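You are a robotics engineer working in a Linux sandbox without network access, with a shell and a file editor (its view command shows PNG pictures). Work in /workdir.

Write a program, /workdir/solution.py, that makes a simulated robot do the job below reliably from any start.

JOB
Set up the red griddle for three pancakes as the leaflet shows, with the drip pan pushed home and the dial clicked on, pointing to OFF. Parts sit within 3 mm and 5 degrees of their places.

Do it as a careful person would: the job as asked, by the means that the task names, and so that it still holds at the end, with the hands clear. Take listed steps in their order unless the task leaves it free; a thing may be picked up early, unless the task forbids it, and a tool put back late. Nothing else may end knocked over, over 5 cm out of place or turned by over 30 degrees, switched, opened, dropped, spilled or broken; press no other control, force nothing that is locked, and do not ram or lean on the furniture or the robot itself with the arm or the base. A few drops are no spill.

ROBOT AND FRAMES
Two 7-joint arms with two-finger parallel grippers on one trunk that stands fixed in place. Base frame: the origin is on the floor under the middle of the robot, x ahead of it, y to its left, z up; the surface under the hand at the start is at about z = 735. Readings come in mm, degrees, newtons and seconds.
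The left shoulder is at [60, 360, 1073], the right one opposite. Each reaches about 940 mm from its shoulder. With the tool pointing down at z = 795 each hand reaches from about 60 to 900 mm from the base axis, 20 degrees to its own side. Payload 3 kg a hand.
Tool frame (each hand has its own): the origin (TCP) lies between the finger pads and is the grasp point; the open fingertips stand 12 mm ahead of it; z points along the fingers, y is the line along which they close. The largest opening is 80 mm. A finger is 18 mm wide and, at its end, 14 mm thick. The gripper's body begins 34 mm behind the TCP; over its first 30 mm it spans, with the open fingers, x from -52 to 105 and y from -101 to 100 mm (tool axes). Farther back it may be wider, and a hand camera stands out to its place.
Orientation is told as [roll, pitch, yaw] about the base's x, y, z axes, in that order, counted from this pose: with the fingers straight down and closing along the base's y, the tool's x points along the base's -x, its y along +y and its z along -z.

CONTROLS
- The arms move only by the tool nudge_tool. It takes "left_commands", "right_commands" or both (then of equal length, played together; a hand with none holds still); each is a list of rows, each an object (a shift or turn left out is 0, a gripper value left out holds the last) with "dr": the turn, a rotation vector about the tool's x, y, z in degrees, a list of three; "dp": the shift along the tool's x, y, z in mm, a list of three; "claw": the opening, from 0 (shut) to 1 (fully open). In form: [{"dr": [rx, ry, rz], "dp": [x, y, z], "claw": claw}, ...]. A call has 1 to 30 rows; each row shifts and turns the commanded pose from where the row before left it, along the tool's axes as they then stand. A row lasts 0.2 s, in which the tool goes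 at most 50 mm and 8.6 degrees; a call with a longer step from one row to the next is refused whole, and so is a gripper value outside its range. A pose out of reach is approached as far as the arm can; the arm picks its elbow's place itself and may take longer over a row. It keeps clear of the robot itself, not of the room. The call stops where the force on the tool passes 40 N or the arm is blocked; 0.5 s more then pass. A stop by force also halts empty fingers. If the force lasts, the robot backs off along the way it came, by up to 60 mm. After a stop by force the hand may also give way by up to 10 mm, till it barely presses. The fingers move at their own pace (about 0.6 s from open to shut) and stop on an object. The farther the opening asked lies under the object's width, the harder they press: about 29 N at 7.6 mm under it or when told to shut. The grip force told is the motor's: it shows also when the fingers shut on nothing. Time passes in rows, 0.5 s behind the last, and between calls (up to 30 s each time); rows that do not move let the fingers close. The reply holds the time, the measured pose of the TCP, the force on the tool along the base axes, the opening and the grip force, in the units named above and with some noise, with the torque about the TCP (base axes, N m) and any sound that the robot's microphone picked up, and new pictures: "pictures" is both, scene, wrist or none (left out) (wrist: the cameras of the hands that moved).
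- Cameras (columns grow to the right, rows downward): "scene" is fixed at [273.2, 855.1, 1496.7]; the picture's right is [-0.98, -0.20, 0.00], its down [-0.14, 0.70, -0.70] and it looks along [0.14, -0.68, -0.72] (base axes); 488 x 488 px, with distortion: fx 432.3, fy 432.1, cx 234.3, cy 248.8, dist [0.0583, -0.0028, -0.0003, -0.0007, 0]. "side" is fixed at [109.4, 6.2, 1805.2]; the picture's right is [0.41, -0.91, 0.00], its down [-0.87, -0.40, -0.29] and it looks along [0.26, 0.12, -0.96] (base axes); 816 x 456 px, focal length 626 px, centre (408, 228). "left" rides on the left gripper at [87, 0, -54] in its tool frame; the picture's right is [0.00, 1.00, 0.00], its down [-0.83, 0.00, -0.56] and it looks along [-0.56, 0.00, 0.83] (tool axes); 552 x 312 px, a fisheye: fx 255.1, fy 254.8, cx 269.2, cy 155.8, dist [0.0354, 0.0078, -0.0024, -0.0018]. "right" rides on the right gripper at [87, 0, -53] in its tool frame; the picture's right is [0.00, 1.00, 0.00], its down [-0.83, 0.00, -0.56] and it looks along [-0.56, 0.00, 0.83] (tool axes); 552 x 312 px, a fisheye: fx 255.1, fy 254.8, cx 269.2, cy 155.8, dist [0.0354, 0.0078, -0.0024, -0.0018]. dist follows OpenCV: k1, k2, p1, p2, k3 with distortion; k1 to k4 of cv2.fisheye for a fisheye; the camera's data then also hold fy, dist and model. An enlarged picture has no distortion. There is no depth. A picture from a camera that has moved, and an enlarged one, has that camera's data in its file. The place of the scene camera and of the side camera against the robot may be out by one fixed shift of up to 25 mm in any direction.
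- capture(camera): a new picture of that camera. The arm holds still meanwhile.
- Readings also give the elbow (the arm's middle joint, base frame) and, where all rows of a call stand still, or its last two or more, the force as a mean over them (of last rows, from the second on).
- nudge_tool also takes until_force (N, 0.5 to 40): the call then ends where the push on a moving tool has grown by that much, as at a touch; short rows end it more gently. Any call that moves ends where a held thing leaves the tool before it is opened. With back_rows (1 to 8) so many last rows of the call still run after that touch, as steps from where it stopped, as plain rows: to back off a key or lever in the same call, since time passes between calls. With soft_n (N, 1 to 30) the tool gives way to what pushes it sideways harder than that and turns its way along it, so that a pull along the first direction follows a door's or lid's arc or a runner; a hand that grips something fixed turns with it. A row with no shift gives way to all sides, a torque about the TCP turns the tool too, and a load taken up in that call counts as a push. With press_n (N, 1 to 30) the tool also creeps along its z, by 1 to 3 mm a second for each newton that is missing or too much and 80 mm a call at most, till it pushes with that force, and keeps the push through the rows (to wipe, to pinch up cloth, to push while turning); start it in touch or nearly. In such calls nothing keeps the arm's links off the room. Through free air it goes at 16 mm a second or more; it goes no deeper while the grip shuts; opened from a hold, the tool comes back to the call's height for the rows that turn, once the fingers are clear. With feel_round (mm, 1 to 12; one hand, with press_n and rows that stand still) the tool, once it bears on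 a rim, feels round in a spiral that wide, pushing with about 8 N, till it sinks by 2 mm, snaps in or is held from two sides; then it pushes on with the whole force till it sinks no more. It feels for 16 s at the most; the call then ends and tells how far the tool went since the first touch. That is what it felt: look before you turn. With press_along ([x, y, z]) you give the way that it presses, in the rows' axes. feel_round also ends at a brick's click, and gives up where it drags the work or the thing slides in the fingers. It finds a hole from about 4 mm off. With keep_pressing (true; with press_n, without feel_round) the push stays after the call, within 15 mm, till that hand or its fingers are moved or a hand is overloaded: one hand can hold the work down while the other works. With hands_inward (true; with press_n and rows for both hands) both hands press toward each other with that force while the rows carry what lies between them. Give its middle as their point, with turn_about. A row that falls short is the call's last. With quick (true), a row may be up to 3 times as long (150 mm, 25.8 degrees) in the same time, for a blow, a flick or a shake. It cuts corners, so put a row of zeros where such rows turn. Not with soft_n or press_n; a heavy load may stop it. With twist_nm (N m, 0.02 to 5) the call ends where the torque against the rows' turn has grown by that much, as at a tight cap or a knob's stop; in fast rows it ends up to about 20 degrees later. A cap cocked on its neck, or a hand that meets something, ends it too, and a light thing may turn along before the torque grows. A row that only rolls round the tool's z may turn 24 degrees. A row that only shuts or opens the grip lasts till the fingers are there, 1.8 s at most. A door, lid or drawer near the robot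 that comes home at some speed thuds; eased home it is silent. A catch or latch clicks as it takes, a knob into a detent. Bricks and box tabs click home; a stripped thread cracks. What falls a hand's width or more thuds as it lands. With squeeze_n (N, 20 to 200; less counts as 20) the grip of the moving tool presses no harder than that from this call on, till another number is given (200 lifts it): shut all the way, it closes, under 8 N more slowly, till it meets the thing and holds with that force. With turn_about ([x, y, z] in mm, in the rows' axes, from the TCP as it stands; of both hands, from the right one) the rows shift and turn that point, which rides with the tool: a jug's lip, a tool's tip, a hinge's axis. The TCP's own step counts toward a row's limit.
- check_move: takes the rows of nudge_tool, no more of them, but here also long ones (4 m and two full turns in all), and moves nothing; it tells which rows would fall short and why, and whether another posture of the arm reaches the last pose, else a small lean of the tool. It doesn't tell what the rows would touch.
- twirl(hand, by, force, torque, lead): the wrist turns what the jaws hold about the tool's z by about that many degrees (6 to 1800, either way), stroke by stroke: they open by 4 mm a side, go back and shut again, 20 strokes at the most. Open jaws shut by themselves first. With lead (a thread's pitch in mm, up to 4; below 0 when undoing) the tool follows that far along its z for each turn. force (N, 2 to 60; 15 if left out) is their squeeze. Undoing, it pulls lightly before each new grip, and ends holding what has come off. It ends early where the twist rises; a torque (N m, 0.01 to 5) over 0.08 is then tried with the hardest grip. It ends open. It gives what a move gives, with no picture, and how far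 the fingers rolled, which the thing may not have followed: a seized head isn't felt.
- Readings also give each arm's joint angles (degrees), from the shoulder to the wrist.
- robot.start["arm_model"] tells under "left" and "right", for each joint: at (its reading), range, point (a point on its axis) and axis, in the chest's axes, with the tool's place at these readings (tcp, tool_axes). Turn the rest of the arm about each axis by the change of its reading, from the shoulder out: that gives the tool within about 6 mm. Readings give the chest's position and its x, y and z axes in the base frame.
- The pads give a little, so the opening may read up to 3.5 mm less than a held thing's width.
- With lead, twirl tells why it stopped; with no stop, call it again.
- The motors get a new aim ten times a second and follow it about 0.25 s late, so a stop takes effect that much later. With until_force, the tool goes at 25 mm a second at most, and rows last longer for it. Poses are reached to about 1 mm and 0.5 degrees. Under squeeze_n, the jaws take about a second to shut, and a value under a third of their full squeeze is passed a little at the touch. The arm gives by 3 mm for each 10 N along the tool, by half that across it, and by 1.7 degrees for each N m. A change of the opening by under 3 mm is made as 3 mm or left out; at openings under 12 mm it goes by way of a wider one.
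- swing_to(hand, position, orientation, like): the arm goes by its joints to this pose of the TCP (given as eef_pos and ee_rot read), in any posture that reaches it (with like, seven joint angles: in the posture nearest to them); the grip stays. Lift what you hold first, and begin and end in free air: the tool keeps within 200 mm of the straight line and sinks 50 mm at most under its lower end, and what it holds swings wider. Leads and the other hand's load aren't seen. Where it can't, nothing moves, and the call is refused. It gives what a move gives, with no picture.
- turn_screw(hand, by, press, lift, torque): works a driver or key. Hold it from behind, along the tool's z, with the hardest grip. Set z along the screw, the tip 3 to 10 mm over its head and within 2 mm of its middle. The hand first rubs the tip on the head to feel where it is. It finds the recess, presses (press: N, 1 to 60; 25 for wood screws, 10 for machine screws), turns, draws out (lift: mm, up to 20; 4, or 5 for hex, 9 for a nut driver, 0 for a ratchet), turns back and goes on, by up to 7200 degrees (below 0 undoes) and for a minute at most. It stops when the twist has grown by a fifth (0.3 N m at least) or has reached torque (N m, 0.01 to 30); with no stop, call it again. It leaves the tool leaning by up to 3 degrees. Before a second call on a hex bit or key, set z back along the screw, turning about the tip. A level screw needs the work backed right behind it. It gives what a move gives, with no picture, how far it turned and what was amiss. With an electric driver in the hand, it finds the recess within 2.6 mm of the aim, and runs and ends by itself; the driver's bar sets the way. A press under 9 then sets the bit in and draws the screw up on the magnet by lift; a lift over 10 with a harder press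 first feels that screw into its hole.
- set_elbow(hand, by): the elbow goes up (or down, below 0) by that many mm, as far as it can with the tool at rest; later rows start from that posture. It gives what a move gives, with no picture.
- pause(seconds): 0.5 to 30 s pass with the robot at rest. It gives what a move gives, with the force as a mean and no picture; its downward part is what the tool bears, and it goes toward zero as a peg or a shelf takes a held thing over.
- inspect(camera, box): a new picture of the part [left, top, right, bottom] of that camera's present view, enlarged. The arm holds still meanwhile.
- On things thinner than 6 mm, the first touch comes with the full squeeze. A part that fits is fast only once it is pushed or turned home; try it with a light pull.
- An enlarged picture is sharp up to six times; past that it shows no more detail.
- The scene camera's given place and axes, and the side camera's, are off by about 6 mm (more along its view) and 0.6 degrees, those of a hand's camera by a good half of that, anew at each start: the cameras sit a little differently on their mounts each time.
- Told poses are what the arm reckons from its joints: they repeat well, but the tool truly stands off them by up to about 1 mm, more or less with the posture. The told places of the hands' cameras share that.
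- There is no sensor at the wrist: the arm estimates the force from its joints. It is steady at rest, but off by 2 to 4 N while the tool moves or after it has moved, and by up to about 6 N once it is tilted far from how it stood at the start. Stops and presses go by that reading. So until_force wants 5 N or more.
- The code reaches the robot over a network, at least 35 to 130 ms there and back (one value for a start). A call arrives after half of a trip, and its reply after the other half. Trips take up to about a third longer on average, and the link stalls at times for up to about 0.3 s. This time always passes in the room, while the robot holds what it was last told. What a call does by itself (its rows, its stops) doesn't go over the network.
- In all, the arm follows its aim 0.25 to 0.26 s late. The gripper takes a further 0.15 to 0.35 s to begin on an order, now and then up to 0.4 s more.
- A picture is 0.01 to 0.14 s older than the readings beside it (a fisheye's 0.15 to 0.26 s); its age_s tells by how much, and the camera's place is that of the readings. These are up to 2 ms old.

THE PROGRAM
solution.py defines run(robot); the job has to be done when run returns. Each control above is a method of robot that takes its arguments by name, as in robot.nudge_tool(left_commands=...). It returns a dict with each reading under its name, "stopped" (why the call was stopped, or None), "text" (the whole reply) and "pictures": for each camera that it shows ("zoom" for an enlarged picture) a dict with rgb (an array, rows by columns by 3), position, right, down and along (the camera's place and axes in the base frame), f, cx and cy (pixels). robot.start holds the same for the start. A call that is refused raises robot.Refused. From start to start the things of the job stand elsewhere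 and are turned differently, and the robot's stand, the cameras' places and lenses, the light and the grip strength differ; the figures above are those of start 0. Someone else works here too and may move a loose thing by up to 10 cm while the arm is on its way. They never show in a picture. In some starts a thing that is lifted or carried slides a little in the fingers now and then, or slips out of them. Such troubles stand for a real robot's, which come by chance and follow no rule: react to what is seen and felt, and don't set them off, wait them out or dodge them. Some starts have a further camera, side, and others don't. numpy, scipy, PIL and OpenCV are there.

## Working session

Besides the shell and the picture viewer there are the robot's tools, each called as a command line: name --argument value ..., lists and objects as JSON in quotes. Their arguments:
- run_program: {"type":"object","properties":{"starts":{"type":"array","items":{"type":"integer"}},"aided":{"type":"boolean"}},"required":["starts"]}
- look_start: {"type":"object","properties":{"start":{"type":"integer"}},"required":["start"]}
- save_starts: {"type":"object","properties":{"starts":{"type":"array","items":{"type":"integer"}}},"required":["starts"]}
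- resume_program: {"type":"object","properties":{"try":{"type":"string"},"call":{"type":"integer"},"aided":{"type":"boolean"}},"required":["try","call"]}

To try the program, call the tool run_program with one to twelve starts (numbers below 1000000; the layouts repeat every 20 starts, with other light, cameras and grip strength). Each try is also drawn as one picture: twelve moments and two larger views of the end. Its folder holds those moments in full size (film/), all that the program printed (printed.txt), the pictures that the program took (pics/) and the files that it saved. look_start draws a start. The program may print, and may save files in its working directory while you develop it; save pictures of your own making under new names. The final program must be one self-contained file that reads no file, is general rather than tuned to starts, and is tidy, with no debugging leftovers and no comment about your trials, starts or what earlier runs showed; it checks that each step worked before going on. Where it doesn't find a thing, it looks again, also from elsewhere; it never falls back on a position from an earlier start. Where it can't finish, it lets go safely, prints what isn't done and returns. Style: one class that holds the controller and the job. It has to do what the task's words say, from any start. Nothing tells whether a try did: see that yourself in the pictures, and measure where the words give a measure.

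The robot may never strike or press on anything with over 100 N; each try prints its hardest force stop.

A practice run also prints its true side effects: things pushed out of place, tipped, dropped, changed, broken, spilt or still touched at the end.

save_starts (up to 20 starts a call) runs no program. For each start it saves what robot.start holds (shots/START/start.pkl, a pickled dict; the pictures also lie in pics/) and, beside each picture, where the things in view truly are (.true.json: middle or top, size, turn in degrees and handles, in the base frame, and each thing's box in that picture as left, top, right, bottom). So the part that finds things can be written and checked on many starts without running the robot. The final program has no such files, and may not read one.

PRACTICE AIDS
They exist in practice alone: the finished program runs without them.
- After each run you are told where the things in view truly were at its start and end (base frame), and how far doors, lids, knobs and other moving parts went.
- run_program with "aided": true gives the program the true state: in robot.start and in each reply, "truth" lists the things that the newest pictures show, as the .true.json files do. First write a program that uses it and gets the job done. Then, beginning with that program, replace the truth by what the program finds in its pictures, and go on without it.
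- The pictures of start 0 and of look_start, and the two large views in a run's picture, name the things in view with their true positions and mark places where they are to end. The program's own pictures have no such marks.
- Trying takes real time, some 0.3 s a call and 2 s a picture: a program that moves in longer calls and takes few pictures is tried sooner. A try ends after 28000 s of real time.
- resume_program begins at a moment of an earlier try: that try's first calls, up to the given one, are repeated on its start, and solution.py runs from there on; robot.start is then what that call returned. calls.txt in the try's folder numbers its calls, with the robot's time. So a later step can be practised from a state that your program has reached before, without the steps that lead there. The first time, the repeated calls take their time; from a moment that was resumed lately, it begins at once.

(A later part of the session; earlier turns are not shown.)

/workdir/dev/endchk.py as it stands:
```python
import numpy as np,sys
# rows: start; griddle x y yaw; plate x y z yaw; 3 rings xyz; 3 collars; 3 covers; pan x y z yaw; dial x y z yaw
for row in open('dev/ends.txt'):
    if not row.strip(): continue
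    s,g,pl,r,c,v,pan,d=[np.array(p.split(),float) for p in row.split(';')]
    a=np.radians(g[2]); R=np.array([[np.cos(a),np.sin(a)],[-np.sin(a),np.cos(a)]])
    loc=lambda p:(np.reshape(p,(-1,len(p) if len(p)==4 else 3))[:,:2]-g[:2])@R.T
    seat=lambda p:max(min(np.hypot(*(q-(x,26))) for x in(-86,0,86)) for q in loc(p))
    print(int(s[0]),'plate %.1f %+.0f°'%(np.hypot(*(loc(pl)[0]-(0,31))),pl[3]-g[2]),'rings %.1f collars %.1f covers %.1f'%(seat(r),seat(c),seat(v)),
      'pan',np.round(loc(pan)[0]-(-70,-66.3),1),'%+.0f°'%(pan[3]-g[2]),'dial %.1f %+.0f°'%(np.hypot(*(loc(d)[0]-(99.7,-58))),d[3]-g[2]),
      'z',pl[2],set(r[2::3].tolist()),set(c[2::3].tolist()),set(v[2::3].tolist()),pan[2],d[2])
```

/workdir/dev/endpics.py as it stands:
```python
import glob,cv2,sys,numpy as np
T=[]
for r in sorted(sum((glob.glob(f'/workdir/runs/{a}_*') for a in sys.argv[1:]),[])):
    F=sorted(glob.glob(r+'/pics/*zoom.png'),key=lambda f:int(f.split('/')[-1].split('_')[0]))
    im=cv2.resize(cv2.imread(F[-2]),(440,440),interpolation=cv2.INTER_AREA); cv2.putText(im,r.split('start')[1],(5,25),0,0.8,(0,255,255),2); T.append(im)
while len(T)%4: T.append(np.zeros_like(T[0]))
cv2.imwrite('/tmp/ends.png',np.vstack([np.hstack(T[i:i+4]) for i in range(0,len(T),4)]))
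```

run_program --starts '[116,117,118,119]'

```text
start 116: the program ran to its end; ended at 527 s after 298 calls; force stops 0; side effects: none; picture: runs/046_start116/film.png
truly, at the start (base frame, mm): red griddle middle [550.0, 175.0, 765.0], turned -90.0 degrees; griddle plate middle [458.0, 589.0, 758.0], turned 8.0 degrees; pancake ring middle [399.0, 335.0, 760.0], turned 3.0 degrees; paper collar middle [409.0, -138.0, 769.0], turned 59.0 degrees; steam cover middle [383.0, -229.0, 788.0], turned -90.0 degrees; pancake ring middle [438.0, 458.0, 763.0], turned 113.0 degrees; paper collar middle [495.0, -132.0, 769.0], turned -90.0 degrees; steam cover middle [495.0, -229.0, 788.0], turned -90.0 degrees; pancake ring middle [624.0, 403.0, 763.0], turned -175.0 degrees; paper collar middle [636.0, -145.0, 769.0], turned 171.0 degrees; steam cover middle [607.0, -229.0, 788.0], turned -90.0 degrees; drip pan middle [374.0, 25.0, 750.0], turned -172.0 degrees; heat dial middle [585.0, -15.0, 752.0], turned -40.0 degrees; beater whisk middle [735.0, -361.0, 819.0], turned -90.0 degrees; white prep board middle [495.0, -143.0, 739.0], turned -90.0 degrees; whisk rack middle [735.0, -395.0, 800.0], turned -90.0 degrees
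truly, at the end (base frame, mm): red griddle middle [550.0, 175.0, 765.0], turned -90.0 degrees; griddle plate middle [580.0, 176.0, 796.0], turned -90.0 degrees; pancake ring middle [575.0, 262.0, 806.0], turned 49.0 degrees; paper collar middle [576.0, 176.0, 812.0], turned 1.0 degrees; steam cover middle [575.0, 176.0, 831.0], turned -90.0 degrees; pancake ring middle [575.0, 176.0, 806.0], turned 69.0 degrees; paper collar middle [575.0, 262.0, 812.0], turned -86.0 degrees; steam cover middle [576.0, 263.0, 831.0], turned -90.0 degrees; pancake ring middle [576.0, 90.0, 806.0], turned 155.0 degrees; paper collar middle [576.0, 89.0, 812.0], turned -131.0 degrees; steam cover middle [575.0, 91.0, 831.0], turned -90.0 degrees; drip pan middle [484.0, 245.0, 756.0], turned -90.0 degrees; heat dial middle [492.0, 75.0, 792.0], turned -91.0 degrees; brass pinion middle [603.0, -711.0, 743.0], turned -90.0 degrees; brass pinion middle [603.0, -655.0, 743.0], turned -90.0 degrees; pump collar middle [610.0, 764.0, 744.0], turned -90.0 degrees
The griddle is set up.

start 117: the program ran to its end; ended at 564 s after 296 calls; force stops 0; side effects: none; picture: runs/046_start117/film.png
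truly, at the start (base frame, mm): red griddle middle [516.0, 119.0, 765.0], turned -85.0 degrees; griddle plate middle [445.0, 505.0, 758.0], turned 0.0 degrees; pancake ring middle [353.0, 261.0, 755.0], turned 178.0 degrees; paper collar middle [337.0, -179.0, 769.0], turned -90.0 degrees; steam cover middle [313.0, -329.0, 786.0], turned -137.0 degrees; pancake ring middle [361.0, 403.0, 763.0], turned -103.0 degrees; paper collar middle [449.0, -207.0, 769.0], turned -48.0 degrees; steam cover middle [436.0, -335.0, 786.0], turned -70.0 degrees; pancake ring middle [584.0, 385.0, 763.0], turned 24.0 degrees; paper collar middle [567.0, -102.0, 769.0], turned -71.0 degrees; steam cover middle [600.0, -302.0, 786.0], turned -117.0 degrees; drip pan middle [388.0, -97.0, 754.0], turned -90.0 degrees; heat dial middle [349.0, -4.0, 744.0], turned -176.0 degrees; leaflet middle [763.0, 67.0, 868.0], turned -96.0 degrees; white prep board middle [445.0, -193.0, 739.0], turned -90.0 degrees; beater whisk middle [685.0, -411.0, 819.0], turned -90.0 degrees
truly, at the end (base frame, mm): red griddle middle [516.0, 119.0, 765.0], turned -85.0 degrees; griddle plate middle [545.0, 122.0, 796.0], turned -85.0 degrees; pancake ring middle [540.0, 123.0, 806.0], turned 152.0 degrees; paper collar middle [547.0, 37.0, 812.0], turned -78.0 degrees; steam cover middle [548.0, 36.0, 831.0], turned -132.0 degrees; pancake ring middle [533.0, 208.0, 806.0], turned -143.0 degrees; paper collar middle [533.0, 208.0, 812.0], turned -44.0 degrees; steam cover middle [540.0, 123.0, 831.0], turned -65.0 degrees; pancake ring middle [547.0, 36.0, 806.0], turned 29.0 degrees; paper collar middle [540.0, 123.0, 812.0], turned -23.0 degrees; steam cover middle [532.0, 208.0, 831.0], turned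 -96.0 degrees; drip pan middle [443.0, 183.0, 755.0], turned -85.0 degrees; heat dial middle [466.0, 14.0, 792.0], turned -85.0 degrees; beater jar middle [585.0, -595.0, 791.0], turned -90.0 degrees; pump collar middle [560.0, 714.0, 744.0], turned -90.0 degrees; brass pinion middle [553.0, -705.0, 743.0], turned -90.0 degrees
The griddle is set up.

start 118: the program ran to its end; ended at 494 s after 282 calls; force stops 0; side effects: none; picture: runs/046_start118/film.png
truly, at the start (base frame, mm): red griddle middle [581.0, 126.0, 765.0], turned -91.0 degrees; griddle plate middle [502.0, 506.0, 758.0], turned 2.0 degrees; pancake ring middle [370.0, 243.0, 755.0], turned -74.0 degrees; paper collar middle [387.0, -179.0, 769.0], turned -90.0 degrees; steam cover middle [331.0, -295.0, 786.0], turned 16.0 degrees; pancake ring middle [430.0, 383.0, 763.0], turned -69.0 degrees; paper collar middle [495.0, -182.0, 769.0], turned -90.0 degrees; steam cover middle [495.0, -279.0, 788.0], turned -90.0 degrees; pancake ring middle [628.0, 355.0, 763.0], turned -26.0 degrees; paper collar middle [639.0, -141.0, 769.0], turned -34.0 degrees; steam cover middle [652.0, -247.0, 788.0], turned 120.0 degrees; drip pan middle [375.0, -77.0, 754.0], turned 66.0 degrees; heat dial middle [558.0, -75.0, 752.0], turned -13.0 degrees; leaflet middle [829.0, 168.0, 868.0], turned -96.0 degrees; beater whisk middle [735.0, -411.0, 819.0], turned -90.0 degrees; beater whisk middle [735.0, -479.0, 819.0], turned -90.0 degrees
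truly, at the end (base frame, mm): red griddle middle [581.0, 126.0, 765.0], turned -91.0 degrees; griddle plate middle [612.0, 126.0, 796.0], turned -91.0 degrees; pancake ring middle [609.0, 212.0, 806.0], turned -30.0 degrees; paper collar middle [604.0, 41.0, 812.0], turned -92.0 degrees; steam cover middle [609.0, 213.0, 831.0], turned 15.0 degrees; pancake ring middle [607.0, 126.0, 806.0], turned -25.0 degrees; paper collar middle [609.0, 213.0, 812.0], turned -91.0 degrees; steam cover middle [604.0, 40.0, 831.0], turned -91.0 degrees; pancake ring middle [604.0, 41.0, 806.0], turned -12.0 degrees; paper collar middle [607.0, 126.0, 812.0], turned 9.0 degrees; steam cover middle [607.0, 126.0, 831.0], turned 119.0 degrees; drip pan middle [516.0, 198.0, 756.0], turned -91.0 degrees; heat dial middle [520.0, 28.0, 792.0], turned -91.0 degrees; beater jar middle [635.0, -595.0, 791.0], turned -90.0 degrees; pump collar middle [610.0, 714.0, 744.0], turned -90.0 degrees; brass pinion middle [603.0, -705.0, 743.0], turned -90.0 degrees
The cover slipped out of the fingers.
The griddle is set up.

start 119: the program ran to its end; ended at 454 s after 274 calls; force stops 0; side effects: none; picture: runs/046_start119/film.png
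truly, at the start (base frame, mm): red griddle middle [513.0, 222.0, 765.0], turned -91.0 degrees; griddle plate middle [413.0, 664.0, 758.0], turned 25.0 degrees; pancake ring middle [330.0, 483.0, 763.0], turned 54.0 degrees; paper collar middle [335.0, -76.0, 769.0], turned -91.0 degrees; steam cover middle [329.0, -176.0, 788.0], turned -91.0 degrees; pancake ring middle [426.0, 470.0, 763.0], turned -163.0 degrees; paper collar middle [418.0, -37.0, 769.0], turned -142.0 degrees; steam cover middle [461.0, -151.0, 788.0], turned 34.0 degrees; pancake ring middle [546.0, 461.0, 763.0], turned 53.0 degrees; paper collar middle [590.0, -76.0, 769.0], turned 169.0 degrees; steam cover middle [597.0, -220.0, 785.0], turned 0.0 degrees; drip pan middle [327.0, 78.0, 751.0], turned 25.0 degrees; heat dial middle [497.0, 17.0, 752.0], turned -128.0 degrees; beater whisk middle [685.0, -311.0, 819.0], turned -90.0 degrees; whisk rack middle [685.0, -345.0, 800.0], turned -90.0 degrees; beater whisk middle [685.0, -379.0, 819.0], turned -90.0 degrees
truly, at the end (base frame, mm): red griddle middle [514.0, 222.0, 765.0], turned -91.0 degrees; griddle plate middle [544.0, 221.0, 796.0], turned -91.0 degrees; pancake ring middle [541.0, 306.0, 806.0], turned 82.0 degrees; paper collar middle [538.0, 135.0, 812.0], turned -136.0 degrees; steam cover middle [540.0, 221.0, 831.0], turned -92.0 degrees; pancake ring middle [539.0, 222.0, 806.0], turned -119.0 degrees; paper collar middle [539.0, 222.0, 812.0], turned 172.0 degrees; steam cover middle [541.0, 306.0, 831.0], turned 33.0 degrees; pancake ring middle [538.0, 135.0, 806.0], turned 52.0 degrees; paper collar middle [541.0, 306.0, 812.0], turned 170.0 degrees; steam cover middle [538.0, 136.0, 831.0], turned 43.0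 degrees; drip pan middle [448.0, 293.0, 756.0], turned -91.0 degrees; heat dial middle [454.0, 123.0, 792.0], turned -91.0 degrees; thumb nut middle [553.0, -722.0, 743.0], turned -90.0 degrees; brass pinion middle [553.0, -661.0, 743.0], turned -90.0 degrees; thumb nut middle [553.0, -784.0, 743.0], turned -90.0 degrees
The griddle is set up.
```

```bash
cd /workdir && cat >> dev/ends.txt <<'E'
111;500 175 -90;531 175 796 -90;526 261 806 526 175 806 525 89 806;524 89 812 525 174 812 526 261 812;527 89 831 526 260 831 526 174 831;434 245 756 -90;442 75 792 -90
112;513 170 -89;544 171 796 -89;538 257 806 538 171 806 540 85 806;539 84 812 539 171 812 538 256 812;537 256 831 540 86 831 539 172 831;445 238 756 -89;457 68 792 -89
114;507 173 -87;537 174 796 -86;526 260 806 532 175 806 538 88 806;537 87 812 531 175 812 526 260 812;538 88 831 527 260 831 532 175 831;435 239 756 -87;454 70 792 -87
115;568 234 -85;599 236 796 -85;587 322 806 600 150 806 593 236 806;601 149 812 594 235 812 587 322 812;594 237 831 586 321 831 601 151 831;496 298 756 -86;518 130 792 -85
116;550 175 -90;580 176 796 -90;575 262 806 575 176 806 576 90 806;576 176 812 575 262 812 576 89 812;575 176 831 576 263 831 575 91 831;484 245 756 -90;492 75 792 -91
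117;516 119 -85;545 122 796 -85;540 123 806 533 208 806 547 36 806;547 37 812 533 208 812 540 123 812;548 36 831 540 123 831 532 208 831;443 183 755 -85;466 14 792 -85
118;581 126 -91;612 126 796 -91;609 212 806 607 126 806 604 41 806;604 41 812 609 213 812 607 126 812;609 213 831 604 40 831 607 126 831;516 198 756 -91;520 28 792 -91
119;514 222 -91;544 221 796 -91;541 306 806 539 222 806 538 135 806;538 135 812 539 222 812 541 306 812;540 221 831 541 306 831 538 136 831;448 293 756 -91;454 123 792 -91
E
python3 dev/endchk.py | tail -8; python3 dev/endpics.py 045 046; md5sum solution.py dev/final_c.py runs/046_start119/solution.py; grep -c '^class ' solution.py; grep -nE "open\(|pickle|truth|/workdir|TODO|debug" solution.py; grep -n "print(" solution.py; cat runs/04[0456]_*/printed.txt | sort | uniq -c
```

```text
111 plate 0.0 +0° rings 1.0 collars 2.0 covers 1.0 pan [0.  0.3] +0° dial 0.3 +0° z 796.0 {806.0} {812.0} {831.0} 756.0 792.0
112 plate 0.5 +0° rings 1.1 collars 1.6 covers 1.6 pan [ 0.8 -0.5] +0° dial 1.3 +0° z 796.0 {806.0} {812.0} {831.0} 756.0 792.0
114 plate 1.1 +1° rings 2.5 collars 2.5 covers 1.5 pan [ 0.3 -2.1] +0° dial 0.5 +0° z 796.0 {806.0} {812.0} {831.0} 756.0 792.0
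115 plate 0.7 +0° rings 1.5 collars 1.6 covers 1.0 pan [-0.   0.2] -1° dial 1.0 +0° z 796.0 {806.0} {812.0} {831.0} 756.0 792.0
116 plate 1.4 +0° rings 1.4 collars 1.4 covers 2.2 pan [0.  0.3] +0° dial 0.3 -1° z 796.0 {806.0} {812.0} {831.0} 756.0 792.0
117 plate 1.9 +0° rings 2.6 collars 2.8 covers 2.6 pan [-0.1 -0.8] +0° dial 1.1 +0° z 796.0 {806.0} {812.0} {831.0} 755.0 792.0
118 plate 0.5 +0° rings 2.1 collars 2.1 covers 1.6 pan [-0.9  0.1] +0° dial 1.4 +0° z 796.0 {806.0} {812.0} {831.0} 756.0 792.0
119 plate 1.1 +0° rings 1.6 collars 1.6 covers 1.6 pan [ 0.2 -0.9] +0° dial 0.4 +0° z 796.0 {806.0} {812.0} {831.0} 756.0 792.0
3b4562726d71d11776540532da86c55f  solution.py
3b4562726d71d11776540532da86c55f  dev/final_c.py
3b4562726d71d11776540532da86c55f  runs/046_start119/solution.py
1
1532:            print(f"The {part.kind} slipped out of the fingers.")
1578:            print("The griddle is set up.")
1580:            print(f"Stopped: {trouble}. Not in place: {', '.join(kind for kind, _ in self.steps_left())}.")
      1 Stopped: the cover could not be put in its place. Not in place: cover, pan, dial.
      2 The cover slipped out of the fingers.
     19 The griddle is set up.
      2 The pan slipped out of the fingers.
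      1 The plate slipped out of the fingers.
```

View /tmp/ends.png

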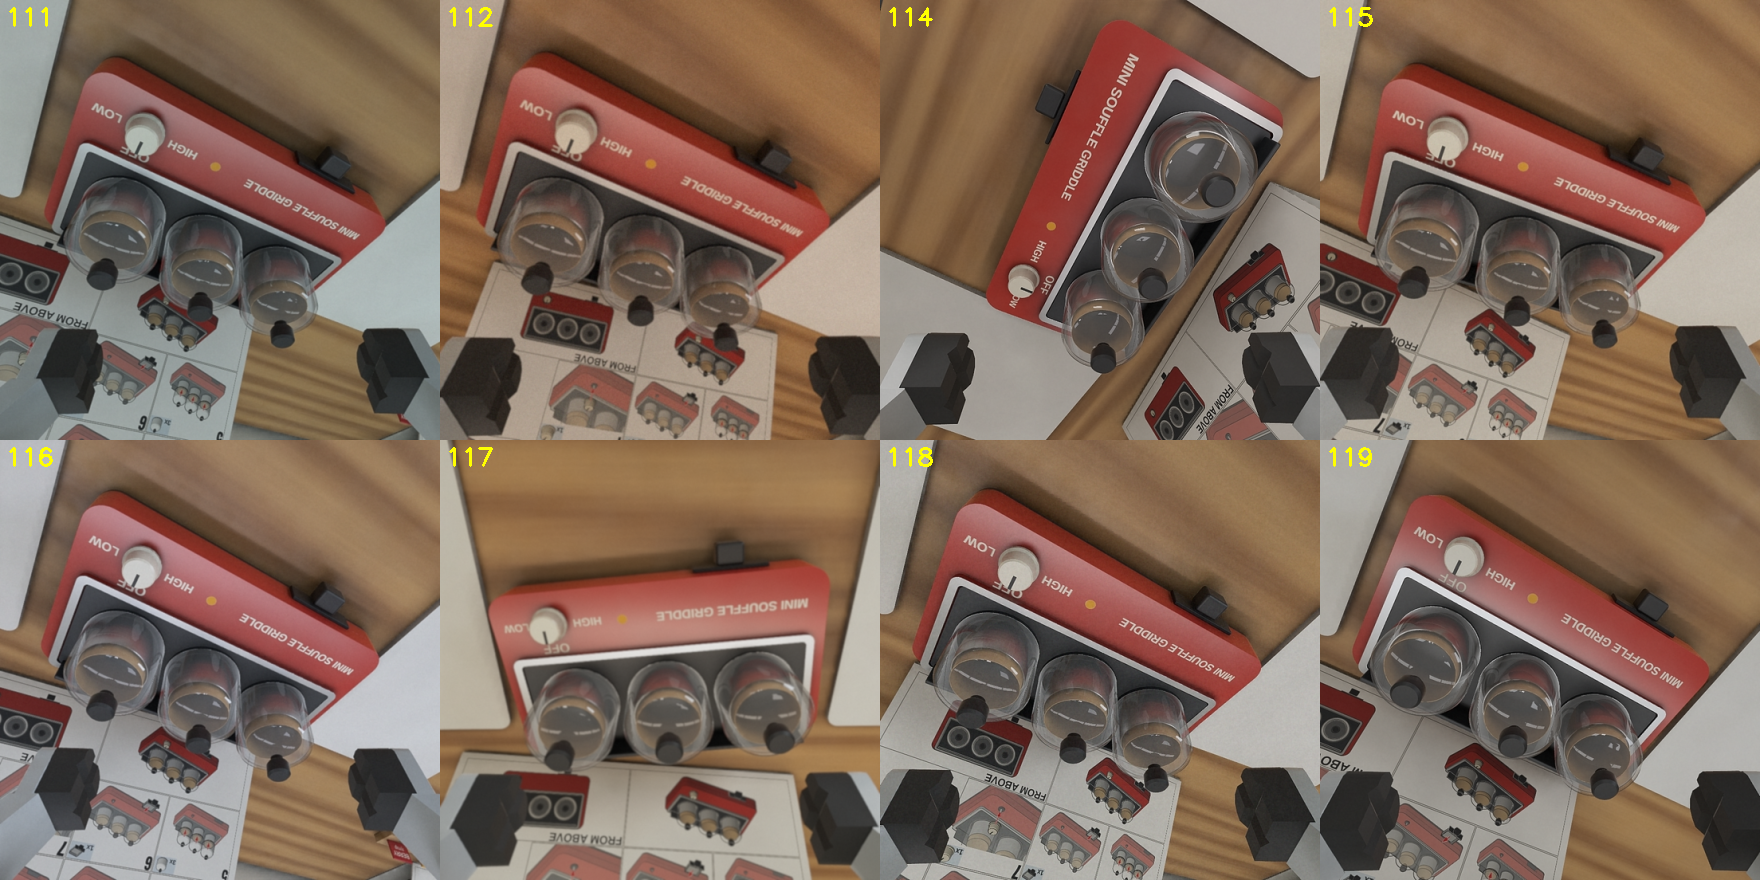

